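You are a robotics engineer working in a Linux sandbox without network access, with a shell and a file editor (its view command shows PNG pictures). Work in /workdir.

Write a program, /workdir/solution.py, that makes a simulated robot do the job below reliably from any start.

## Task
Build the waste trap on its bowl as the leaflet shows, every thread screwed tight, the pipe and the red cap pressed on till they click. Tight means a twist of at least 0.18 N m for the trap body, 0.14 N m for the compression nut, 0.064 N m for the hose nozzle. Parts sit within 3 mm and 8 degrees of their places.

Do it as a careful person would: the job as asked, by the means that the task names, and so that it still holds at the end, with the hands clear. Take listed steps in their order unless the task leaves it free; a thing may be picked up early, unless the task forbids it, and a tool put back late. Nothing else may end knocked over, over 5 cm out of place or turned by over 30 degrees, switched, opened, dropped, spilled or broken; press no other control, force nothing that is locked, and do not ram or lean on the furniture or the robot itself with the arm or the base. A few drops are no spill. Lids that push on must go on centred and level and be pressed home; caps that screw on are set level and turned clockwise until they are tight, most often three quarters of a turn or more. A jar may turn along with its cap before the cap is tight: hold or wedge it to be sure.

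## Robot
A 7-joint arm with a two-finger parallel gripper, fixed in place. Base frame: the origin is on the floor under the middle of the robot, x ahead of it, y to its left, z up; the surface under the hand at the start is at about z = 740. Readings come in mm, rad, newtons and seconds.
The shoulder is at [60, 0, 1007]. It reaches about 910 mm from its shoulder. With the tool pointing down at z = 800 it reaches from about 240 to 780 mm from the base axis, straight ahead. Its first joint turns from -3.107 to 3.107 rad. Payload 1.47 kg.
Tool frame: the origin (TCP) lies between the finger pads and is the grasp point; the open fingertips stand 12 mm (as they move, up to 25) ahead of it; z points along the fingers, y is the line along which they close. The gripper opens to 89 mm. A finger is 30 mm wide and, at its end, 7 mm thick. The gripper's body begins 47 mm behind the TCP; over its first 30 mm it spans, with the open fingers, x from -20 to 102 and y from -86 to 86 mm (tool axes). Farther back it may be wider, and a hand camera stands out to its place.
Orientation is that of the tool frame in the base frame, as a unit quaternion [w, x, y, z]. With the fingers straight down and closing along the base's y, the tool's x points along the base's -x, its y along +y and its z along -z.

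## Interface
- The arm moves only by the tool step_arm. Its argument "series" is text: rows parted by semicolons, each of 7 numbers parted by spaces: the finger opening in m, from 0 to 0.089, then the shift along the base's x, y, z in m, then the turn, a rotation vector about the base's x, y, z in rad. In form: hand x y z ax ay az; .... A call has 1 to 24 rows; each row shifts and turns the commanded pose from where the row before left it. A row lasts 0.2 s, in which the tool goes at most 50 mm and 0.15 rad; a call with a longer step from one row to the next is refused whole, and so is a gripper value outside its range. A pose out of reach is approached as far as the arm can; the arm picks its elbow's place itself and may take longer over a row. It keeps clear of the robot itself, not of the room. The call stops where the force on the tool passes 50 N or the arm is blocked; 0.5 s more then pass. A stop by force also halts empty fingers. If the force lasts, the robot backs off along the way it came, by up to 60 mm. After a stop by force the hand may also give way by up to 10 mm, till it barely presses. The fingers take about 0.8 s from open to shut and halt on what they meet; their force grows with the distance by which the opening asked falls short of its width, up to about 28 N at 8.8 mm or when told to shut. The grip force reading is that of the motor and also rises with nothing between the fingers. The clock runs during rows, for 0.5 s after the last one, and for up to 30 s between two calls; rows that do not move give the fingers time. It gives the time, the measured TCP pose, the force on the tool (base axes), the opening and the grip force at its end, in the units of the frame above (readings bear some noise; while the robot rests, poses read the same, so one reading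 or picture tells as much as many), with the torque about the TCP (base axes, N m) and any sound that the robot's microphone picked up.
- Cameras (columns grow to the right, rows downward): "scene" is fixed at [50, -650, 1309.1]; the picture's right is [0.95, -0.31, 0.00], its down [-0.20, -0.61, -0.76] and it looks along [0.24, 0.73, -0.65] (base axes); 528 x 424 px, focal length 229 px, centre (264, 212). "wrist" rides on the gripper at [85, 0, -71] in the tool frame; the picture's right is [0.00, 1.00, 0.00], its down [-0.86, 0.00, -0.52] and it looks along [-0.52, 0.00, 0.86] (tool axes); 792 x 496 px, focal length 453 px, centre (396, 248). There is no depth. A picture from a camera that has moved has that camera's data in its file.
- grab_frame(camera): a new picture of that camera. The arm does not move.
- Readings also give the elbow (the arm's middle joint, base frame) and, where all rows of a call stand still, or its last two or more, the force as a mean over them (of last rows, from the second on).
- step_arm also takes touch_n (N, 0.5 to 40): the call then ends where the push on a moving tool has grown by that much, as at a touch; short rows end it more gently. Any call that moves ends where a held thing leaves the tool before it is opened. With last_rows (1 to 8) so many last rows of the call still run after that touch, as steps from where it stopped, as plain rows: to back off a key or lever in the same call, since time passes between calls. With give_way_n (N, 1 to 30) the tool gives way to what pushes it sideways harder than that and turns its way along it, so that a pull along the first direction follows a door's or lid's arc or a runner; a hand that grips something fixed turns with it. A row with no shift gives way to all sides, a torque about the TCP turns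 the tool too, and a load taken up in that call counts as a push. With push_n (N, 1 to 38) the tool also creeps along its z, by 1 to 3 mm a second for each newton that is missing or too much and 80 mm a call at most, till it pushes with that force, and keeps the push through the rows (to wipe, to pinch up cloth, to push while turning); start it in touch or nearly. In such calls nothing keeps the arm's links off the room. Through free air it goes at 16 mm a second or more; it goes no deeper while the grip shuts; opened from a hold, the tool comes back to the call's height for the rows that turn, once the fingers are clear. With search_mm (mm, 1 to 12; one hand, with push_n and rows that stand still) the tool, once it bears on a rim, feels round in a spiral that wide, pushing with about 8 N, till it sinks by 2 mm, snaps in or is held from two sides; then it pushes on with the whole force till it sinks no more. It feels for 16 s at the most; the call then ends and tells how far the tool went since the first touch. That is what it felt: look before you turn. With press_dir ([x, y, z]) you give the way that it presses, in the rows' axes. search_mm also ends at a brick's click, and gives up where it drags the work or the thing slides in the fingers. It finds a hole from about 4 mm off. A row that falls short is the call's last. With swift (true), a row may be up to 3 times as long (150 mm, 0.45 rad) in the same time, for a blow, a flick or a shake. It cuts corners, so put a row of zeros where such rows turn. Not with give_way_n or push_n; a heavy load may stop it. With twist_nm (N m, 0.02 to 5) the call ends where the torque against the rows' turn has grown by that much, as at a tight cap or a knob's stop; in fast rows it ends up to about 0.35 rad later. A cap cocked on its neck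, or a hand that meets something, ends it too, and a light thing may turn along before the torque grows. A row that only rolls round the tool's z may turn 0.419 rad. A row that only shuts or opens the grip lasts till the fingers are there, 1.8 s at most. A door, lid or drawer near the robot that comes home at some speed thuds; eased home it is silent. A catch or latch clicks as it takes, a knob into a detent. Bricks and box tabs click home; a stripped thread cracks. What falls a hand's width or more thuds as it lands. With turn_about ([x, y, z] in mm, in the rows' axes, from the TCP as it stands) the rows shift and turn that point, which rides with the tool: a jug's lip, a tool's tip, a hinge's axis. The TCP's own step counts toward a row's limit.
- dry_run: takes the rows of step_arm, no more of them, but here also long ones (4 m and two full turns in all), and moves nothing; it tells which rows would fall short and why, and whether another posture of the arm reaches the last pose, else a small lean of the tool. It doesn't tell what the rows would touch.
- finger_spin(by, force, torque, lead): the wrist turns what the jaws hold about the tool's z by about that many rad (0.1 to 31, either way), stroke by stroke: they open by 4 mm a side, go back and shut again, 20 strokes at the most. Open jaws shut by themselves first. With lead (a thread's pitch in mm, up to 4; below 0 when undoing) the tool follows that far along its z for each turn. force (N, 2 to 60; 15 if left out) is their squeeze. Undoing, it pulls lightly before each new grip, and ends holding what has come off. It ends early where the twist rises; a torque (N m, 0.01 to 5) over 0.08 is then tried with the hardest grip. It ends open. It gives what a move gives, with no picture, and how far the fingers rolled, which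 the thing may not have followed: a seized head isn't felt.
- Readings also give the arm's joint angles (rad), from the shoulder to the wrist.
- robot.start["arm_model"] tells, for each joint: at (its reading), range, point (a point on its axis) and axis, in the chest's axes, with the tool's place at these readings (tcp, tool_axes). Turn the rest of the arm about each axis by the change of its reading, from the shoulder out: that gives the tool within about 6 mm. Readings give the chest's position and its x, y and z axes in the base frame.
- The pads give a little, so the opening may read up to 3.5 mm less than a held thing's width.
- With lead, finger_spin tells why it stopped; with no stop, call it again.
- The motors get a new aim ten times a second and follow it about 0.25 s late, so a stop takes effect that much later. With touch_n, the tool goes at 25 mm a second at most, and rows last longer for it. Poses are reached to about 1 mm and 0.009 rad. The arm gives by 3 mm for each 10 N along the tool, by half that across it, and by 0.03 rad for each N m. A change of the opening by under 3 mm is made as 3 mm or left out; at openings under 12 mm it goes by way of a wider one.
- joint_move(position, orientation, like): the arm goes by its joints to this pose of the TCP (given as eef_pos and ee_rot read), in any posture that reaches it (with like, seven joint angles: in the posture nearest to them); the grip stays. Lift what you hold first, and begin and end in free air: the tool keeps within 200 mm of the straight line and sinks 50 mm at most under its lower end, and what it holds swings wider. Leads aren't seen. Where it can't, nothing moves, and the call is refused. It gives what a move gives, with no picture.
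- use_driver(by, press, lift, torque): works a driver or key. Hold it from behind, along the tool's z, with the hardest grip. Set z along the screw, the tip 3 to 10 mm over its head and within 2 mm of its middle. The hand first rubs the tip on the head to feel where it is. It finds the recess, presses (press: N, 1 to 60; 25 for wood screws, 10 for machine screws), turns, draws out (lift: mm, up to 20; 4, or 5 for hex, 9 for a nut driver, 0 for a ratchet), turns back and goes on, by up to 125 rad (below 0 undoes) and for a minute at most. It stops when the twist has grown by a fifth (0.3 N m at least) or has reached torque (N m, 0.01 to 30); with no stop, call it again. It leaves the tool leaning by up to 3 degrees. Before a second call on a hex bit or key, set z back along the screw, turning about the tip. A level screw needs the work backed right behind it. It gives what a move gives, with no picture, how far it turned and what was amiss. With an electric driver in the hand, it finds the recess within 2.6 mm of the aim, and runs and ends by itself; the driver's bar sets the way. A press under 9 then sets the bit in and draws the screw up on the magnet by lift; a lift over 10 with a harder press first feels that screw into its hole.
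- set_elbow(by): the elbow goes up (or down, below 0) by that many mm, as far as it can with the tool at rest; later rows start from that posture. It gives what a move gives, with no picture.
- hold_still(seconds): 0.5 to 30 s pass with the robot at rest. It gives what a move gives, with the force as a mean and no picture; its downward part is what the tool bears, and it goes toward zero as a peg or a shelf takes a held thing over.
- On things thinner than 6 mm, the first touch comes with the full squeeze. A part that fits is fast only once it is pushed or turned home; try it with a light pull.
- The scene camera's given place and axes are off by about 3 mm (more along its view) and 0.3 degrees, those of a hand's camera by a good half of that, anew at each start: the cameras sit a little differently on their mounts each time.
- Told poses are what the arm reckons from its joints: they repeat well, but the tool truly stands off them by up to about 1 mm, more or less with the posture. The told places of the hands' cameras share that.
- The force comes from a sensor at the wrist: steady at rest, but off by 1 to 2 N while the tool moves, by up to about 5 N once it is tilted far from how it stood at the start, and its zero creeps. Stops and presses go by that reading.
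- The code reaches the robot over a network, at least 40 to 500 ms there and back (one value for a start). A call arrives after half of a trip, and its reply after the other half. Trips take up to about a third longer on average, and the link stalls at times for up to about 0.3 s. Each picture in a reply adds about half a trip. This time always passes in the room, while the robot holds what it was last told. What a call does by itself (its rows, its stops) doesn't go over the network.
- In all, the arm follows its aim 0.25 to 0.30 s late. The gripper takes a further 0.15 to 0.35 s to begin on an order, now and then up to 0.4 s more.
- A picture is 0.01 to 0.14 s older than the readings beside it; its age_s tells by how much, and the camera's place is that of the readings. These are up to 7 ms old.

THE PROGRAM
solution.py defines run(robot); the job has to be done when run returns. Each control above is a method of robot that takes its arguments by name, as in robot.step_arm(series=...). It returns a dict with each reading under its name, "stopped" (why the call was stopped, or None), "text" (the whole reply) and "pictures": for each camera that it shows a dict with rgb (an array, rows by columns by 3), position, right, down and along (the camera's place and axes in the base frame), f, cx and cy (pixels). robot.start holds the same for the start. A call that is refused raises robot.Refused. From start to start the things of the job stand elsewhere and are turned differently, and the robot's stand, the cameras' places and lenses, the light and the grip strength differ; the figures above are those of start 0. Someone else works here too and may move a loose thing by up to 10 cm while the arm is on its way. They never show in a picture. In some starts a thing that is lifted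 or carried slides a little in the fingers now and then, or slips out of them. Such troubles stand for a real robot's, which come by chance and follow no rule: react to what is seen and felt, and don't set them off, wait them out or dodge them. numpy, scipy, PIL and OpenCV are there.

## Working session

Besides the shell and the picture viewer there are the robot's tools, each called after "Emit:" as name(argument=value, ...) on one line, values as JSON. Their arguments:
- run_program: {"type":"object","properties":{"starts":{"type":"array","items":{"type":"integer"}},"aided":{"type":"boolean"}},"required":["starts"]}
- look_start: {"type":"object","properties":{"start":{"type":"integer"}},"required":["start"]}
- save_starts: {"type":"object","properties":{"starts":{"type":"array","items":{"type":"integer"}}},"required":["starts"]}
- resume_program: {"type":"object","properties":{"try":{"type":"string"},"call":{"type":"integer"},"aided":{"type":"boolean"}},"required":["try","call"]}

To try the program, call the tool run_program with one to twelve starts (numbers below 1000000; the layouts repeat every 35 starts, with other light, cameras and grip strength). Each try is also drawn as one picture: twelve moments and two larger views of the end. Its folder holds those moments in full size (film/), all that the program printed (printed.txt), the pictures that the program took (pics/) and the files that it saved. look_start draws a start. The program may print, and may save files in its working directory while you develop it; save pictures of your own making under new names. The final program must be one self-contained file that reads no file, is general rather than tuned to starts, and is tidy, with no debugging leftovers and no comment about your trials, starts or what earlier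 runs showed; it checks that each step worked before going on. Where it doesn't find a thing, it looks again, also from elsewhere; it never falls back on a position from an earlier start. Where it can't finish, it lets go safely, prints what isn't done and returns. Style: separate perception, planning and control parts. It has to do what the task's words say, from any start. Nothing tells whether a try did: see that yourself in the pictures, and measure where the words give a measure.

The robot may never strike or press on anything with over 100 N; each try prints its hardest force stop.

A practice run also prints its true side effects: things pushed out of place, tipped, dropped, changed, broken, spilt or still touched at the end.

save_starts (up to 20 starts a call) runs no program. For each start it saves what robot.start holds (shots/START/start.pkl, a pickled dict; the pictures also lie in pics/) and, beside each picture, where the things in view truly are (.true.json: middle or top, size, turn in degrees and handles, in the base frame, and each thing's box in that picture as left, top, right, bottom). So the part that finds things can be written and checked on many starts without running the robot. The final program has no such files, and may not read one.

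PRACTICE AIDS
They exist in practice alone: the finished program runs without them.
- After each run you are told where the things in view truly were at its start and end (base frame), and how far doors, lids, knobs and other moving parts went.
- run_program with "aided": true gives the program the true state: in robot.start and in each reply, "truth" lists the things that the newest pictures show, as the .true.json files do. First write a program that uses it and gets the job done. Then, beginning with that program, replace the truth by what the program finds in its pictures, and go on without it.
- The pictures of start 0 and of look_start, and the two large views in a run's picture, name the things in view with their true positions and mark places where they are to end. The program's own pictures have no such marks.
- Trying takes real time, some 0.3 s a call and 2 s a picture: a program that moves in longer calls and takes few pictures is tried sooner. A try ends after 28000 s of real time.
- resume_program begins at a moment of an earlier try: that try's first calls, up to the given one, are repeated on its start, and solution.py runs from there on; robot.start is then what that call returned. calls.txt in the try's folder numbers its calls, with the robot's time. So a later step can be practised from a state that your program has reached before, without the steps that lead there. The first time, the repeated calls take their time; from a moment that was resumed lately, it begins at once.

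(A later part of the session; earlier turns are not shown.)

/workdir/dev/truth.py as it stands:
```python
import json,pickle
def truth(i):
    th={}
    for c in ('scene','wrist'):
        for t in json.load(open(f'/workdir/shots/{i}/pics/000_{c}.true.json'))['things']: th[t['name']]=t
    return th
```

```bash
cd /workdir && ls && ls dev dev/src && wc -l dev/src/* dev/xlib.py && cat dev/xlib.py && cat solution.py
```

```text
dev
out
pics
runs
shots
solution.py
start0
dev:
__pycache__
build.py
crop.py
geo.py
ly.pkl
meas.py
meas2.py
mont.py
src
trap.py
truth.py
viz.py
xlib.py

dev/src:
00_head.py
10_shapes.py
20_vision.py
30_chain.py
  118 dev/src/00_head.py
  107 dev/src/10_shapes.py
  131 dev/src/20_vision.py
   75 dev/src/30_chain.py
   91 dev/xlib.py
  522 total
"""experiment helpers on top of the built program"""
import pickle, time
from trap import *
np.set_printoptions(precision=2,suppress=True,linewidth=200)
DOWN=np.diag([-1.,1,-1])
CAMT=np.array([[0,1,0],[-0.8562,0,-0.5167],[-0.5167,0,0.8562]]).T
def tool(p,xdir,z=(0,0,-1.)):
    z=unit(z); x=heading(xdir); x=unit(x-z*(x@z)); return Pose(p,np.column_stack([x,np.cross(z,x),z]))
def view(t,az,el,d,top=False):
    al=heading(az)*np.cos(el)-UP*np.sin(el); r=heading(az+np.pi/2)*(-1 if top else 1); C=np.column_stack([r,np.cross(al,r),al]); R=C@CAMT.T
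    u,_,v=np.linalg.svd(R); R=u@v
    return Pose(np.array(t,float)-al*d-R@np.array([85,0,-71.]),R)
LOG=open('log.txt','a')
def say(*a): print(*a,file=LOG,flush=True)
SKIP=('t','eef_pos','ee_rot','force','mean force','wrist_torque','grip_width','finger_force','joint angles','elbow','chest position','chest axes',"joints allow a turn about the tool's z of")
class A:
    def __init__(s,robot,ch=None):
        s.r=robot; s.take(robot.start); s.aim=s.pose; s.g=89.; s.n=0; s.truth={}; s.tk(robot.start)
        s.ch=Chain(robot.start if 'arm_model' in robot.start else pickle.load(open('/workdir/shots/8/start.pkl','rb')))
    def tk(s,r):
        for x in r.get('truth') or []: s.truth[x['name']]=x
    def take(s,r):
        s.last=r; q=r['ee_rot']; s.pose=Pose(r['eef_pos'],Rotation.from_quat([q[1],q[2],q[3],q[0]]).as_matrix()); s.q=np.array(r['joint angles']); s.w=r['grip_width']; s.f=np.array(r.get('mean force',r['force']))
    def rep(s,tag,r):
        extra=[l for l in r['text'].split('\n') if l.split(':')[0] not in SKIP]
        say(f"#{s.n} {tag} t={r['t']} p={s.pose.p} dp={s.pose.p-s.aim.p} dR={np.degrees(turn_vector(s.pose.R@s.aim.R.T))} F={s.f} T={r['wrist_torque']} w={s.w} ff={r['finger_force']}",extra or '')
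    def call(s,name,tag='',**k):
        r=getattr(s.r,name)(**k); s.n+=1; s.take(r); s.rep(tag or name,r); s.aim=s.pose; return r
    def rows(s,poses,tag='',**k):
        for i in range(0,len(poses),24):
            out=[]
            for P in poses[i:i+24]:
                out.append(' '.join(f'{x:.6f}' for x in [s.g/1000,*((P.p-s.aim.p)/1000),*turn_vector(P.R@s.aim.R.T)])); s.aim=P
            r=s.r.step_arm(series=';'.join(out),**k); s.n+=1; s.take(r); s.rep(tag,r)
            bad=r['stopped'] or 'out of reach' in r['text']
            if bad or 'push_n' in k or 'give_way_n' in k: s.aim=s.pose
            if bad: return r
        return r
    def line(s,P,step=45,frm=None):
        a=frm or s.aim; w=turn_vector(P.R@a.R.T); n=int(np.ceil(max(np.linalg.norm(P.p-a.p)/step,np.linalg.norm(w)/0.14,1)))
        return [Pose(a.p+(P.p-a.p)*u,turn(w*u)@a.R) for u in np.arange(1,n+1)/n]
    def go(s,P,step=45,tag='go',**k): return s.rows(s.line(P,step),tag,**k)
    def by(s,d,step=45,tag='by',**k): return s.go(s.aim.shifted(np.array(d,float)),step,tag,**k)
    def ik(s,P):
        q,ok=s.ch.solve(Pose.stack([P])); return q[0],ok[0]
    def over(s,P,z=950):
        a=Pose([*s.aim.p[:2],max(s.aim.p[2],z)],s.aim.R); b=Pose([*P.p[:2],max(P.p[2],z)],P.R)
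        rows=s.line(a) if a.p[2]>s.aim.p[2]+1 else []
        qa=s.ch.solve(Pose.stack([a]),s.q)[0][0]; qb,ok=s.ik(b)
        if not ok: say('unreachable',b.p,qb); return None
        F=s.ch.forward(qa+(qb-qa)*np.linspace(0,1,201)[:,None])[0]
        cost=np.maximum(np.linalg.norm(np.diff(F.p,axis=0),axis=1)/45,np.linalg.norm(turn_vector(F.R[1:]@F.R[:-1].swapaxes(1,2)),axis=1)/0.135)
        c=np.r_[0,np.cumsum(cost)]; n=max(1,int(np.ceil(c[-1]))); u=np.interp(np.arange(1,n)/n*c[-1],c,np.linspace(0,1,201))
        if n>1:
            F=s.ch.forward(qa+(qb-qa)*u[:,None])[0]; rows+=[F[i] for i in range(n-1)]
        rows.append(b)
        if b.p[2]>P.p[2]+1: rows+=s.line(P,frm=b)
        r=s.rows(rows+[rows[-1]],'over'); say('    q',s.q,'plan',s.ik(P)[0]); return r
    def grip(s,w): s.g=w; return s.rows([s.aim],f'grip{w}')
    def still(s,n=2,**k): return s.rows([s.aim]*n,'still',**k)
    def pic(s,name,cam='wrist'):
        r=s.r.grab_frame(camera=cam); s.n+=1; s.tk(r); P=r['pictures'][cam]
        pickle.dump(dict(P,p=s.pose.p,R=s.pose.R,w=s.w,truth=r.get('truth')),open(f'{name}.pkl','wb')); return P
    def T(s,n): return np.array(s.truth[n]['centre'],float)
def tip(w): return 25.2-55+np.sqrt(55**2-(w/2-9.2)**2)
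def mask(pic,T,w):
    m=np.zeros(pic.free.shape,np.uint8); t=tip(w)
    for s in (-1,1):
        for xs,ys,zs in (((-16,16),(-0.5,8.5),(-37,1)),((-10,10),(6,15),(-45,-8)),((-14,14),(3,30),(-62,-32))):
            c=np.array([[x,s*(w/2+y),t+z] for x in xs for y in ys for z in zs])
            cv2.fillConvexPoly(m,cv2.convexHull(pic.project(T.apply(c)).astype(np.int32)),1)
    pic.free=cv2.dilate(m,np.ones((5,5),np.uint8))==0
def shot(a,name):
    p=Picture(a.pic(name),getattr(a,'mount',None)); mask(p,a.pose,a.w); p.tool=a.pose; return p
def show(name,pic,items):
    from viz import overlay
    cv2.imwrite(name+'.png',overlay(pic,items,None,450,sp=2))
def fresh(a,n,z=1050):
    """truth of n, seen anew"""
    a.pic('tmp'); return a.truth[n]
def foot(t): return np.array([*t['centre'][:2],t['foot_top_z'][0]])
def cal(a,th):
    B=foot(th['trap bowl stand'])
    for tries in range(3):
        b=bearing(B-[60,0,0]); pics=[]; moved=False
        for k,(az,el,d) in enumerate([(180,85,170),(90,60,250),(-90,50,150),(180,50,230)]):
            a.over(view(B+[0,0,50],b+deg(az),deg(el),d),z=900 if k==0 else 0); pics.append(shot(a,f'cal{k}'))
            B2=foot(a.truth['trap bowl stand'])
            if np.abs(B2-B).max()>1.5: B=B2; moved=True; break
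        if not moved: break
    a.mount,bowl=calibrate(BOWL,Pose(B),pics); say('mount',a.mount.p,np.degrees(turn_vector(a.mount.R)),bowl.p); pickle.dump((a.mount,bowl),open('cal.pk','wb')); return bowl
import sys; sys.path.insert(0,'/workdir/dev')
from xlib import *
from truth import truth
import os
TR={12:[(-11,56,0,0,0),(-11,56,15,0,0),(-11,57,0,0,0),(-11,55,15,0,0),(-11,55,7,0,0),(-11,55,0,0,0),(-11,54,15,0,0),(-11,50,15,0,0)],
14:[(-6,56,0,8,0),(-6,54,15,8,0),(-6,54,0,8,0),(-6,50,15,8,0),(-6,50,0,8,0),(-6,54,0,4,0),(-6,54,15,4,0),(-6,40,15,8,0)],
7:[(-5,56,0,0,20),(-5,55,15,0,20),(-5,54,15,0,20),(-5,54,0,0,20),(-5,50,15,0,20),(-5,50,0,0,20),(-5,54,15,0,-20),(-5,54,7,0,-20)],
8:[(-4,57,0,0,0),(-4,56,0,0,0),(-4,57,7,0,0),(-4,56,7,0,0),(-4,56,15,0,0),(-4,55,7,0,0),(-4,55,15,0,0),(-2,56,15,0,0)]}
def run(robot):
    st=int(os.getcwd().split('start')[-1]); th=truth(st); a=A(robot); a.truth.update(th)
    if st==8: cal(a,th)
    else: a.mount,_=pickle.load(open(f'/workdir/runs/009_start{st}/cal.pk','rb'))
    n,shape,w='sealing ring',SEALING_RING,58
    for k,(h,cmd,dy,roll,pitch) in enumerate(TR[st]):
        c=foot(a.truth[n]); yw=deg(a.truth[n]['yaw']+120+dy); a.g=w+12; a.over(tool(c+[0,0,h+tip(w)+35],yw),z=900 if k==0 else 0); p=shot(a,'x'); t=a.truth[n]; c=foot(t)
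        P,q=refine(shape,Pose(c),[p],(5,0.4,1e-4,0.1))
        T=tool(P.p+[0,0,h+tip(w)],yw); T=T.turned(turn(T.R@deg([roll,pitch,0])),P.p+[0,0,2])
        a.go(T.shifted([0,0,10])); a.go(T,step=5); a.still(1); a.grip(cmd); s=f'{a.w}/{a.last["finger_force"]}'
        for d in (3,17):
            a.by([0,0,d],step=5); s+=f' {a.w}/{a.last["finger_force"]}'
        a.still(10); p=shot(a,f's{k}'); t2=a.truth[n]; say('==',TR[st][k],'tilt0',t['tilt'],s,f'{a.w}/{a.last["finger_force"]}','rise',t2['centre'][2]-768,'tilt',t2['tilt'])
        if t2['centre'][2]<775: a.grip(w+12)
        else: a.by([0,0,768.5-t2['centre'][2]],step=4,touch_n=2); a.grip(w+12)
```

```bash
cd /workdir && cat dev/src/00_head.py dev/src/10_shapes.py dev/src/20_vision.py dev/src/30_chain.py dev/build.py
```

```text
"""Builds the waste trap on its bowl as the leaflet shows.

Sections: geometry, the kit's shapes, perception, planning, control, and the job itself.
Lengths are in mm and angles in rad; poses are in the base frame unless said otherwise.
"""
import cv2
import numpy as np
from scipy import ndimage
from scipy.spatial.transform import Rotation


# ======================================================================================
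# Geometry
# ======================================================================================

X, Y, UP = np.eye(3)
deg = np.radians


def unit(v):
    v = np.asarray(v, float)
    return v / np.maximum(np.linalg.norm(v, axis=-1, keepdims=True), 1e-12)


def turn(vector):
    """Rotation matrices of rotation vectors."""
    return Rotation.from_rotvec(vector).as_matrix()


def turn_vector(matrix):
    return Rotation.from_matrix(matrix).as_rotvec()


def yawed(angle):
    return turn(np.multiply.outer(angle, UP))


def heading(angle):
    angle = np.asarray(angle, float)
    return np.stack([np.cos(angle), np.sin(angle), np.zeros_like(angle)], -1)


def bearing(v):
    v = np.asarray(v)
    return np.arctan2(v[..., 1], v[..., 0])


def wrap(angle):
    return (angle + np.pi) % (2 * np.pi) - np.pi


def angle_between(a, b):
    return np.arccos(np.clip(np.sum(unit(a) * unit(b), -1), -1, 1))


def swing(a, b):
    """The shortest rotation that takes direction a to direction b."""
    axis = np.cross(a, b)
    if np.linalg.norm(axis) < 1e-9:
        axis = np.cross(a, X if abs(a[0]) < 0.9 else Y)
    return turn(unit(axis) * angle_between(a, b))


def flat_distance(a, b):
    return np.linalg.norm((np.asarray(a) - b)[..., :2], axis=-1)


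class Pose:
    """A rigid placement, or a batch of them: position p and rotation matrix R."""

    def __init__(self, p=(0, 0, 0), R=None):
        self.p = np.array(p, float)
        self.R = np.eye(3) if R is None else np.array(R, float)

    def __matmul__(self, other):
        return Pose(self.p + np.einsum('...ij,...j->...i', self.R, other.p), self.R @ other.R)

    def __getitem__(self, index):
        return Pose(self.p[index], self.R[index])

    def __len__(self):
        return len(self.p)

    @staticmethod
    def stack(poses):
        return Pose([q.p for q in poses], [q.R for q in poses])

    def inverse(self):
        back = np.swapaxes(self.R, -1, -2)
        return Pose(-np.einsum('...ij,...j->...i', back, self.p), back)

    def apply(self, points):
        """Own coordinates to outer ones; a batch gives one set of points for each pose."""
        points = np.asarray(points, float)
        if self.p.ndim == 1:
            return points @ self.R.T + self.p
        return points @ np.swapaxes(self.R, -1, -2) + self.p[:, None]

    def local(self, points):
        return (points - self.p) @ self.R

    def shifted(self, by):
        return Pose(self.p + by, self.R)

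    def turned(self, rotation, about):
        return Pose(about + rotation @ (self.p - about), rotation @ self.R)

    @property
    def axis(self):
        return self.R[..., 2]

    @property
    def tilt(self):
        return angle_between(self.axis, UP)

    @property
    def yaw(self):
        return bearing(self.R[..., 0])


# ======================================================================================
# Shapes: the parts of the kit as bodies of revolution
# ======================================================================================

class Lathe:
    """A body of revolution about its frame's z.

    The profile is a closed list of (radius, height) that runs outward along the bottom,
    up the outside and back down the bore.
    """

    def __init__(self, profile, frame=None):
        self.frame = frame or Pose()
        self.a = np.array(profile, float)
        self.b = np.roll(self.a, -1, 0)
        along = unit(self.b - self.a)
        self.normal = np.column_stack([along[:, 1], -along[:, 0]])

    def edges(self, eye, spacing):
        """Rims and flanks seen from the eye: points, tangents, outward normals, and a flag for outlines."""
        eye = self.frame.local(eye)
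        found = []
        for (r, z), after, before in zip(self.a, self.normal, np.roll(self.normal, 1, 0)):
            if r < 0.5:
                continue
            out = heading(np.linspace(0, 2 * np.pi, max(12, int(2 * np.pi * r / spacing)), endpoint=False))
            points = r * out + z * UP
            n1, n2 = before[0] * out + before[1] * UP, after[0] * out + after[1] * UP
            seen1, seen2 = (np.sum(n * (eye - points), 1) > 0 for n in (n1, n2))
            convex = before[0] * after[1] - before[1] * after[0] > 0
            outline = (seen1 ^ seen2) & convex
            keep = outline | (seen1 & seen2 & (before @ after < 0.8))
            found.append((points[keep], np.cross(UP, out)[keep], unit(n1 + n2)[keep], outline[keep]))
        for a, b, (nr, nz) in zip(self.a, self.b, self.normal):
            count = int(np.linalg.norm(b - a) / spacing)
            cosine = (a[0] - nz * (eye[2] - a[1]) / max(nr, 1e-6)) / max(np.hypot(*eye[:2]), 1e-6)
            if nr < 0.3 or count == 0 or abs(cosine) >= 1:
                continue
            rz = a + (b - a) * ((np.arange(count) + 0.5) / count)[:, None]
            for side in (-1, 1):
                out = heading(bearing(eye) + side * np.arccos(cosine))
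                tangent, normal = nr * UP - nz * out, nr * out + nz * UP
                found.append((rz[:, :1] * out + rz[:, 1:] * UP, np.tile(tangent, (count, 1)),
                              np.tile(normal, (count, 1)), np.ones(count, bool)))
        points, tangents, normals, outline = (np.concatenate(column) for column in zip(*found))
        return self.frame.apply(points), tangents @ self.frame.R.T, normals @ self.frame.R.T, outline

    def hits(self, starts, ends):
        """Whether each line from a start to an end meets the surface."""
        o = self.frame.local(starts)[:, None]
        d = self.frame.local(ends).reshape(-1, 1, 3) - o
        (nr, nz), (ra, za), span = self.normal.T, self.a.T, self.b - self.a
        level = nr * ra + nz * (za - o[..., 2])
        a = nr ** 2 * np.sum(d[..., :2] ** 2, -1) - (nz * d[..., 2]) ** 2
        b = nr ** 2 * np.sum(o[..., :2] * d[..., :2], -1) + level * nz * d[..., 2]
        c = nr ** 2 * np.sum(o[..., :2] ** 2, -1) - level ** 2
        root = b * b - a * c
        real = (root >= 0) | (np.abs(nr) < 1e-6)
        root, a = np.sqrt(np.maximum(root, 0)), np.where(np.abs(a) < 1e-9, 1e-9, a)
        met = np.zeros(len(o), bool)
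        for t in ((-b - root) / a, (-b + root) / a):
            spot = o + t[..., None] * d
            dr, dz = np.hypot(spot[..., 0], spot[..., 1]) - ra, spot[..., 2] - za
            share = (dr * span[:, 0] + dz * span[:, 1]) / np.sum(span ** 2, 1)
            met |= np.any(real & (t > 0) & (t < 1) & (share >= 0) & (share <= 1) & (np.abs(dr * nr + dz * nz) < 0.02), 1)
        return met


class Shape:
    """A thing made of lathes, with its origin in the middle of its foot and z up its axis."""

    def __init__(self, *lathes):
        self.lathes = lathes

    def hides(self, points, eye):
        return np.any([lathe.hits(points, eye) for lathe in self.lathes], 0)

    def edges(self, eye, spacing):
        columns = zip(*(lathe.edges(eye, spacing) for lathe in self.lathes))
        points, tangents, normals, outline = (np.concatenate(column) for column in columns)
        seen = ~self.hides(points + 0.15 * normals, eye)
        return points[seen], tangents[seen], normals[seen], outline[seen]


def sideways(height):
    """The frame of a lathe whose axis runs along x at this height."""
    return Pose([0, 0, height], turn(deg(90) * Y))


BOWL = Shape(Lathe([(0, 12), (37.9, 12), (37.9, 28), (28.9, 28), (28.9, 46), (23.8, 46), (23.8, 60.2), (23, 61),
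                    (20.8, 61), (20.8, 19.6), (0, 19.6)]))
SEALING_RING = Shape(Lathe([(25.3, 0), (28, 0), (28.9, 0.9), (28.9, 3.1), (28, 4), (25.3, 4), (24.4, 3.1), (24.4, 0.9)]))
BODY = Shape(Lathe([(24.7, 0), (29.9, 0), (29.9, 14), (26.9, 14), (26.9, 52.5), (24.8, 54), (24.8, 70), (23.2, 70),
                    (23.2, 66.2), (20.1, 66.2), (20.1, 14), (24.7, 14)]),
             Lathe([(15, 24), (18.9, 24), (18.9, 41.8), (21.9, 41.8), (21.9, 56), (16.7, 56), (16.7, 45), (15, 45)],
                   sideways(33)))
BLUE_WASHER = Shape(Lathe([(20, 0), (22.4, 0), (22.7, 6.5), (22.2, 7), (20.5, 7), (20, 6.5)]))
NUT = Shape(Lathe([(25.6, 0), (28.3, 0), (28.3, 16.5), (27, 18), (21.5, 18), (20.6, 17), (20.6, 15), (25.6, 15)]))
PIPE = Shape(Lathe([(17, 0), (19, 0), (19.9, 1), (19.9, 76), (27.3, 76), (27.3, 90), (23.5, 90), (23.5, 80), (17, 80)]),
             Lathe([(0, 18), (9.5, 18), (9.5, 60), (0, 60)], sideways(52)),
             Lathe([(0, 42.5), (10.9, 45), (10.9, 70.5), (9.5, 72), (7.3, 72), (7.3, 55), (0, 55)], Pose([66, 0, 0])))
NOZZLE = Shape(Lathe([(11.3, 0), (14.3, 0), (14.3, 13), (13.2, 14), (10.4, 14), (10.4, 23.8), (9, 24.2), (9, 33.1),
                      (8.2, 34), (6.4, 34), (6.4, 12), (11.3, 12)]))
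CAP = Shape(Lathe([(9.5, 0), (11.8, 0), (11.8, 11.8), (7, 12.6), (0, 13), (0, 10), (9.5, 10)]))
FLAT_WASHER = Shape(Lathe([(18.3, 0), (22.9, 0), (22.9, 4), (18.3, 4)]))


# ======================================================================================
# Perception
# ======================================================================================

class Picture:
    """One camera frame with its geometry. mount corrects the camera's told place."""

    def __init__(self, frame, mount=None):
        self.rgb = frame['rgb']
        axes = np.column_stack([frame['right'], frame['down'], frame['along']])
        self.told = Pose(frame['position'], Rotation.from_matrix(axes).as_matrix())
        self.camera = self.told @ (mount or Pose())
        self.f = frame['f']
        self.centre = np.array([frame['cx'], frame['cy']]) - 0.5
        self.size = np.array(self.rgb.shape[1::-1])
        self.tones = cv2.GaussianBlur(np.log(self.rgb.astype(np.float32) + 12), (0, 0), 0.7)
        self.free = np.ones(self.rgb.shape[:2], bool)

    def project(self, points):
        local = self.camera.local(points)
        return self.centre + self.f * local[..., :2] / np.maximum(local[..., 2:], 1e-3)

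    def rays(self, pixels):
        flat = (np.asarray(pixels, float) - self.centre) / self.f
        return unit(np.concatenate([flat, np.ones_like(flat[..., :1])], -1) @ self.camera.R.T)

    def on_level(self, pixels, height):
        rays = self.rays(pixels)
        return self.camera.p + rays * (height - self.camera.p[2]) / np.minimum(rays[..., 2:], -1e-3)

    def shows(self, pixels, margin=3):
        """Whether pixels lie in the frame and clear of the fingers."""
        inside = np.all((pixels >= margin) & (pixels < self.size - margin), -1)
        at = np.clip(np.round(pixels).astype(int), 0, self.size - 1)
        return inside & self.free[at[..., 1], at[..., 0]]

    @staticmethod
    def sample(image, pixels):
        pixels = pixels.astype(np.float32)
        return cv2.remap(image, pixels[..., 0], pixels[..., 1], cv2.INTER_LINEAR, borderMode=cv2.BORDER_REPLICATE)


def match_edges(picture, shape, pose, reach, covers=()):
    """Pairs the edges that the shape should show with edges in the picture, within reach (pixels).

    Gives the points (base frame), their normals in the picture, how far along these the picture's
    edge lies, and how clear it is (0 to 1).
    """
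    eye = picture.camera.p
    spacing = max(1.0, 4 * np.linalg.norm(pose.p - eye) / picture.f)
    points, tangents, _, _ = shape.edges(pose.local(eye), spacing)
    points, tangents = pose.apply(points), tangents @ pose.R.T
    pixels = picture.project(points)
    keep = picture.shows(pixels)
    for other, at in covers:
        keep &= ~other.hides(at.local(points), at.local(eye))
    points, pixels = points[keep], pixels[keep]
    if not len(points):
        return points, pixels, np.zeros(0), np.zeros(0)
    along = unit(picture.project(points + 0.1 * tangents[keep]) - pixels)
    normals = np.column_stack([along[:, 1], -along[:, 0]])
    offsets = np.arange(-np.ceil(reach) - 1.5, np.ceil(reach) + 1.6, 0.5)
    line = pixels[:, None] + offsets[:, None] * normals[:, None]
    tones = sum(picture.sample(picture.tones, line + s * along[:, None]) for s in (-1.2, 0, 1.2)) / 3
    slope = tones[:, 2:] - tones[:, :-2]
    grey = slope.mean(-1, keepdims=True)
    strength = np.sqrt(grey[..., 0] ** 2 + 4 * np.sum((slope - grey) ** 2, -1))
    left, middle, right = strength[:, :-2], strength[:, 1:-1], strength[:, 2:]
    offsets = offsets[2:-2]
    clear = middle ** 2 / (middle ** 2 + 0.05 ** 2)
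    merit = ((middle >= left) & (middle > right)) * clear * middle ** 0.4 * np.exp(-(offsets / reach) ** 2)
    rows, best = np.arange(len(points)), merit.argmax(1)
    left, middle, right = left[rows, best], middle[rows, best], right[rows, best]
    fine = np.clip(0.25 * (right - left) / np.maximum(2 * middle - left - right, 1e-6), -0.3, 0.3)
    return points, normals, offsets[best] + fine, clear[rows, best] * (merit[rows, best] > 0)


def edge_gradients(picture, points, normals):
    """How far each edge moves along its normal (pixels) for each mm that its point moves."""
    local = picture.camera.local(points)
    depth = local[:, 2:]
    return picture.f / depth * np.hstack([normals, -np.sum(normals * local[:, :2], 1, keepdims=True) / depth]) @ picture.camera.R.T


def edge_equations(picture, shape, pose, reach, covers):
    """Rows for a least-squares step of the pose (shift, turn) and of the camera, with misses and weights."""
    points, normals, miss, clear = match_edges(picture, shape, pose, reach, covers)
    pull = edge_gradients(picture, points, normals)
    own = pull @ picture.camera.R
    rows = np.hstack([pull, np.cross(points - pose.p, pull), -own, -np.cross(picture.camera.local(points), own)])
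    return rows, miss, clear / (1 + (2 * miss / reach) ** 2)


def refine(shape, guess, pictures, doubt, reaches=(10, 7, 5, 3, 2, 1.5), covers=()):
    """Fits a shape's edges to pictures. Gives its pose and how well it fits (0 to 1).

    doubt tells how far the guess may be off: across, up and down (mm), in tilt and in yaw (rad).
    """
    firmness = 1 / np.array(doubt, float)[[0, 0, 1, 2, 2, 3]] ** 2
    pose, quality = guess, 0.0
    for reach in reaches:
        found = [edge_equations(picture, shape, pose, reach, covers) for picture in pictures]
        rows, miss, weight = (np.concatenate(column) for column in zip(*found))
        if len(miss) < 10:
            return pose, 0.0
        rows, quality = rows[:, :6], weight.mean()
        weight = weight / reach ** 2
        drift = np.r_[pose.p - guess.p, turn_vector(pose.R @ guess.R.T)]
        step = np.linalg.solve(rows.T @ (rows * weight[:, None]) + np.diag(firmness),
                               rows.T @ (weight * miss) - firmness * drift)
        pose = Pose(pose.p + step[:3], turn(step[3:]) @ pose.R)
    return pose, quality


def calibrate(shape, pose, pictures):
    """Finds how the hand camera truly sits, from views of one upright thing from several sides."""
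    mount = Pose()
    firmness = 1 / np.array([20, 20, 20, 1e-5, 1e-5, 1e-5, 2, 2, 2, 0.003, 0.003, 0.003]) ** 2
    for reach in (10, 7, 5, 4, 3, 2.5, 2, 1.5, 1.5):
        found = [edge_equations(picture, shape, pose, reach, ()) for picture in pictures]
        rows, miss, weight = (np.concatenate(column) for column in zip(*found))
        weight = weight / reach ** 2
        drift = np.r_[np.zeros(6), mount.p, turn_vector(mount.R)]
        step = np.linalg.solve(rows.T @ (rows * weight[:, None]) + np.diag(firmness),
                               rows.T @ (weight * miss) - firmness * drift)
        pose, mount = pose.shifted(step[:3]), mount @ Pose(step[6:9], turn(step[9:]))
        for picture in pictures:
            picture.camera = picture.told @ mount
    return mount, pose


# ======================================================================================
# Planning
# ======================================================================================

class Chain:
    """The arm's kinematics, for many postures at once."""

    JOINT_MARGIN = 0.07
    EASE = np.array([0, 0, 1.0, 0, 0.5, 0, 0])      # joints that are best kept near zero

    def __init__(self, start):
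        model = start['arm_model']
        chest = Pose(start['chest position'], np.array(start['chest axes']).T)
        self.at = np.array(model['at'])
        self.low, self.high = np.array(model['range']).T
        self.points = chest.apply(model['point'])
        self.axes = unit(np.array(model['axis']) @ chest.R.T)
        tool_axes = Rotation.from_matrix(np.array(model['tool_axes']).T).as_matrix()
        self.tool = chest @ Pose(model['tcp'], tool_axes)
        self.shoulder = self.points[1]

    def forward(self, q):
        """The tool's poses, and a point and the direction of each joint's axis."""
        q = np.atleast_2d(q)
        R, t = np.tile(np.eye(3), (len(q), 1, 1)), np.zeros((len(q), 3))
        points, axes = np.empty((len(q), 7, 3)), np.empty((len(q), 7, 3))
        for i, (point, axis) in enumerate(zip(self.points, self.axes)):
            points[:, i], axes[:, i] = R @ point + t, R @ axis
            cross = np.cross(np.eye(3), axis)
            angle = (q[:, i] - self.at[i])[:, None, None]
            R = R @ (np.eye(3) + np.sin(angle) * cross + (1 - np.cos(angle)) * (cross @ cross))
            t = points[:, i] - R @ point
        return Pose(t, R) @ self.tool, points, axes

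    def seed(self, goals):
        """Elbow-up postures that face the goals, with the last joint rolled to suit."""
        q = np.tile([0, 0.4, 0, 1.7, 0, 1.0, 0], (len(goals), 1))
        q[:, 0] = bearing(goals.p - 200 * goals.axis - self.shoulder)
        have = self.forward(q)[0].R
        relative = np.swapaxes(have, 1, 2) @ goals.R
        q[:, 6] = np.arctan2(relative[:, 1, 0] - relative[:, 0, 1], relative[:, 0, 0] + relative[:, 1, 1])
        return q

    def solve(self, goals, q=None, rounds=30):
        """Postures for a batch of tool poses, and which of them are truly reached.

        Without q the easiest posture is sought; with q, the one that follows on from it.
        """
        free = q is None
        q = self.seed(goals) if free else np.array(np.broadcast_to(q, (len(goals), 7)))
        for k in range(rounds + 1):
            tool, points, axes = self.forward(q)
            miss = np.hstack([(goals.p - tool.p) / 300, turn_vector(goals.R @ np.swapaxes(tool.R, 1, 2))])
            if k == rounds:
                break
            J = np.concatenate([np.cross(axes, tool.p[:, None] - points) / 300, axes], 2).swapaxes(1, 2)
            ease = -0.3 * self.EASE * q if free and k < rounds - 6 else np.zeros_like(q)
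            wanted = miss - np.einsum('nij,nj->ni', J, ease)
            gram = J @ J.swapaxes(1, 2) + 0.002 * np.eye(6)
            step = ease + np.einsum('nij,ni->nj', J, np.linalg.solve(gram, wanted[..., None])[..., 0])
            q = q + step * np.minimum(1, 0.4 / np.maximum(np.abs(step).max(1, keepdims=True), 1e-9))
            q[:, :6] = np.clip(q[:, :6], self.low[:6], self.high[:6])
        if free:
            q[:, 6] = wrap(q[:, 6])
        inside = np.all((q > self.low + self.JOINT_MARGIN) & (q < self.high - self.JOINT_MARGIN), 1)
        return q, inside & (np.abs(miss).max(1) < 0.002) & (self.stretch(points) < 0.99)

    @staticmethod
    def stretch(points):
        """How far the wrist is from the shoulder, as a share of the most."""
        upper = np.linalg.norm(points[:, 3] - points[:, 1], axis=1)
        fore = np.linalg.norm(points[:, 4] - points[:, 3], axis=1)
        return np.linalg.norm(points[:, 4] - points[:, 1], axis=1) / (upper + fore)
import glob,sys
src=''.join(open(f).read() for f in sorted(glob.glob('/workdir/dev/src/*.py')))
open('/workdir/dev/trap.py','w').write(src)
if len(sys.argv)>1: open('/workdir/solution.py','w').write(src)
```

View /workdir/start0/pics/000_scene.png

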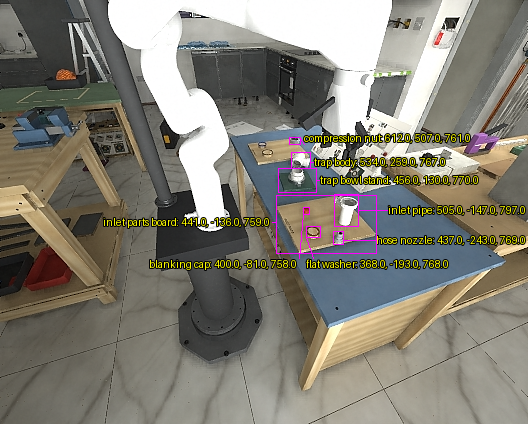

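```bash
cd /workdir && cat dev/viz.py dev/mont.py dev/truth.py; ls runs; ls runs/011_start8; cat runs/011_start8/log.txt | grep == ; python3 -c "
import sys; sys.path.insert(0,'dev')
from truth import truth
for s in (8,12,14):
    for k,v in truth(s).items(): print(s,k,{a:b for a,b in v.items() if a in('centre','yaw','tilt','size')})
"
```

```text
import pickle
from trap import *
from mont import mont
np.set_printoptions(precision=2,suppress=True,linewidth=200)
def load(f): return pickle.load(open(f,'rb'))
def overlay(pic,items,size=280,z=2,centre=None,flip=False,sp=1.0):
    pts=[]
    for sh,pose in items:
        p,_,_,o=sh.edges(pose.local(pic.camera.p),sp); pts.append((pic.project(pose.apply(p)),o))
    allp=np.vstack([p for p,o in pts]) if pts else np.zeros((0,2))
    c=(allp.min(0)+allp.max(0))/2 if centre is None else np.array(centre,float)
    if size is None: size=max(40,np.ptp(allp,axis=0).max()*1.15); z=z/size
    n=int(round(size*z)); M=np.array([[z,0,n/2-c[0]*z],[0,z,n/2-c[1]*z]])
    im=cv2.warpAffine(np.ascontiguousarray(pic.rgb[:,:,::-1]),M,(n,n),flags=cv2.INTER_CUBIC)
    for p,o in pts:
        for (x,y),oo in zip(p@M[:,:2].T+M[:,2],o):
            if abs(x)<1e4 and abs(y)<1e4: cv2.circle(im,(int(x*8),int(y*8)),7,(0,0,255) if oo else (0,200,0),-1,cv2.LINE_AA,3)
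    return np.ascontiguousarray(im[::-1,::-1]) if flip else im
import sys, cv2, numpy as np
def mont(files, cols, out, scale=1.0, labels=None):
    ims=[cv2.imread(f) if isinstance(f,str) else f for f in files]
    ims=[cv2.resize(i,None,fx=scale,fy=scale,interpolation=cv2.INTER_AREA if scale<1 else cv2.INTER_CUBIC) for i in ims]
    h=max(i.shape[0] for i in ims); w=max(i.shape[1] for i in ims)
    rows=(len(ims)+cols-1)//cols
    M=np.zeros((rows*h,cols*w,3),np.uint8)
    for k,i in enumerate(ims):
        r,c=divmod(k,cols); M[r*h:r*h+i.shape[0],c*w:c*w+i.shape[1]]=i
        if labels is not None: cv2.putText(M,str(labels[k]),(c*w+3,r*h+16),0,0.55,(0,255,255),2)
    cv2.imwrite(out,M)
if __name__=='__main__':
    out,cols,scale=sys.argv[1],int(sys.argv[2]),float(sys.argv[3])
    fs=sys.argv[4:]
    mont(fs,cols,out,scale,[f.split('/')[-1][:-4] for f in fs])
import json,pickle
def truth(i):
    th={}
    for c in ('scene','wrist'):
        for t in json.load(open(f'/workdir/shots/{i}/pics/000_{c}.true.json'))['things']: th[t['name']]=t
    return th
002_start1
004_start8
005_start8
006_start8
007_start0
007_start14
007_start18
008_start12
008_start14
009_start12
009_start14
009_start7
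010_start12
010_start14
010_start7
011_start12
011_start14
011_start7
011_start8
cal.pk
cal0.pkl
cal1.pkl
cal2.pkl
cal3.pkl
calls.txt
film
film.png
log.txt
pics
printed.txt
s0.pkl
s1.pkl
s2.pkl
s3.pkl
s4.pkl
s5.pkl
s6.pkl
s7.pkl
solution.py
x.pkl
== (-4, 57, 0, 0, 0) tilt0 0 58.1/1.9 57.5/1.3 56.8/0.2 56.8/0.1 rise 0.0 tilt 0
== (-4, 56, 0, 0, 0) tilt0 0 58.1/3.9 57.5/3.2 56.1/0.2 56.1/0.0 rise 0.0 tilt 0
== (-4, 57, 7, 0, 0) tilt0 0 57.5/1.4 57.5/1.2 56.8/0.3 56.8/0.0 rise 0.0 tilt 0
== (-4, 56, 7, 0, 0) tilt0 0 57.1/2.8 56.4/0.8 56.1/0.1 56.1/0.0 rise 0.0 tilt 0
== (-4, 56, 15, 0, 0) tilt0 0 56.1/0.3 56.1/0.6 56.1/0.5 56.1/0.3 rise 20.0 tilt 0
== (-4, 55, 7, 0, 0) tilt0 0 57.1/4.7 56.8/3.4 55.1/0.0 55.1/0.0 rise 0.0 tilt 3
== (-4, 55, 15, 0, 0) tilt0 3 56.1/2.1 55.8/0.5 55.8/1.1 55.1/0.0 rise 0.0 tilt 3
== (-2, 56, 15, 0, 0) tilt0 3 56.1/0.2 56.1/0.1 56.1/0.8 56.1/0.3 rise 17.0 tilt 3
8 trap bowl stand {'centre': [358.0, 354.0, 770.0], 'size': [140.0, 140.0, 61.0], 'yaw': 7.0, 'tilt': 0}
8 sealing ring {'centre': [162.0, 489.0, 768.0], 'size': [58.0, 58.0, 4.0], 'yaw': -41.0, 'tilt': 0}
8 compression washer {'centre': [87.0, 555.0, 769.0], 'size': [46.0, 46.0, 7.0], 'yaw': -41.0, 'tilt': 0}
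8 flat washer {'centre': [520.0, 72.0, 768.0], 'size': [46.0, 46.0, 4.0], 'yaw': -49.0, 'tilt': 0}
8 trap body {'centre': [298.0, 614.0, 787.0], 'size': [60.0, 86.0, 70.0], 'yaw': 60.0, 'tilt': 0}
8 compression nut {'centre': [121.0, 666.0, 761.0], 'size': [57.0, 57.0, 18.0], 'yaw': -167.0, 'tilt': 0}
8 inlet pipe {'centre': [587.0, 200.0, 797.0], 'size': [104.0, 55.0, 90.0], 'yaw': -49.0, 'tilt': 3}
8 hose nozzle {'centre': [609.0, 84.0, 769.0], 'size': [29.0, 29.0, 34.0], 'yaw': -46.0, 'tilt': 0}
8 blanking cap {'centre': [553.0, 325.0, 758.0], 'size': [24.0, 24.0, 13.0], 'yaw': -112.0, 'tilt': 0}
8 trap leaflet {'centre': [567.0, 585.0, 873.0], 'size': [420.0, 193.0, 265.0], 'yaw': -49.0, 'tilt': 0}
8 inlet parts board {'centre': [533.0, 164.0, 759.0], 'size': [230.0, 280.0, 38.0], 'yaw': -49.0, 'tilt': 0}
12 trap bowl stand {'centre': [254.0, 420.0, 770.0], 'size': [140.0, 140.0, 61.0], 'yaw': 170.0, 'tilt': 0}
12 sealing ring {'centre': [36.0, 578.0, 768.0], 'size': [58.0, 58.0, 4.0], 'yaw': -59.0, 'tilt': 0}
12 compression washer {'centre': [-14.0, 664.0, 769.0], 'size': [46.0, 46.0, 7.0], 'yaw': -59.0, 'tilt': 0}
12 flat washer {'centre': [544.0, 102.0, 768.0], 'size': [46.0, 46.0, 4.0], 'yaw': -41.0, 'tilt': 0}
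12 trap body {'centre': [218.0, 630.0, 787.0], 'size': [60.0, 86.0, 70.0], 'yaw': 39.0, 'tilt': 0}
12 compression nut {'centre': [114.0, 630.0, 761.0], 'size': [57.0, 57.0, 18.0], 'yaw': 102.0, 'tilt': 0}
12 inlet pipe {'centre': [594.0, 237.0, 797.0], 'size': [104.0, 55.0, 90.0], 'yaw': -41.0, 'tilt': 3}
12 hose nozzle {'centre': [527.0, 184.0, 769.0], 'size': [29.0, 29.0, 34.0], 'yaw': 75.0, 'tilt': 0}
12 blanking cap {'centre': [497.0, 309.0, 758.0], 'size': [24.0, 24.0, 13.0], 'yaw': -144.0, 'tilt': 0}
12 trap parts board {'centre': [71.0, 657.0, 754.0], 'size': [230.0, 280.0, 28.0], 'yaw': -59.0, 'tilt': 0}
14 trap bowl stand {'centre': [301.0, 327.0, 770.0], 'size': [140.0, 140.0, 61.0], 'yaw': -49.0, 'tilt': 0}
14 sealing ring {'centre': [97.0, 448.0, 768.0], 'size': [58.0, 58.0, 4.0], 'yaw': -47.0, 'tilt': 0}
14 compression washer {'centre': [29.0, 522.0, 769.0], 'size': [46.0, 46.0, 7.0], 'yaw': -47.0, 'tilt': 0}
14 flat washer {'centre': [484.0, 37.0, 768.0], 'size': [46.0, 46.0, 4.0], 'yaw': -50.0, 'tilt': 0}
14 trap body {'centre': [260.0, 550.0, 787.0], 'size': [60.0, 86.0, 70.0], 'yaw': -63.0, 'tilt': 0}
14 compression nut {'centre': [98.0, 666.0, 761.0], 'size': [57.0, 57.0, 18.0], 'yaw': 159.0, 'tilt': 0}
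14 inlet pipe {'centre': [554.0, 163.0, 797.0], 'size': [104.0, 55.0, 90.0], 'yaw': -50.0, 'tilt': 3}
14 hose nozzle {'centre': [484.0, 140.0, 769.0], 'size': [29.0, 29.0, 34.0], 'yaw': -63.0, 'tilt': 0}
14 blanking cap {'centre': [489.0, 242.0, 758.0], 'size': [24.0, 24.0, 13.0], 'yaw': -71.0, 'tilt': 0}
14 trap parts board {'centre': [115.0, 533.0, 754.0], 'size': [230.0, 280.0, 28.0], 'yaw': -47.0, 'tilt': 0}
14 trap leaflet {'centre': [470.0, 602.0, 873.0], 'size': [420.0, 193.0, 265.0], 'yaw': -48.0, 'tilt': 0}
14 inlet parts board {'centre': [499.0, 128.0, 759.0], 'size': [230.0, 280.0, 38.0], 'yaw': -50.0, 'tilt': 0}
```

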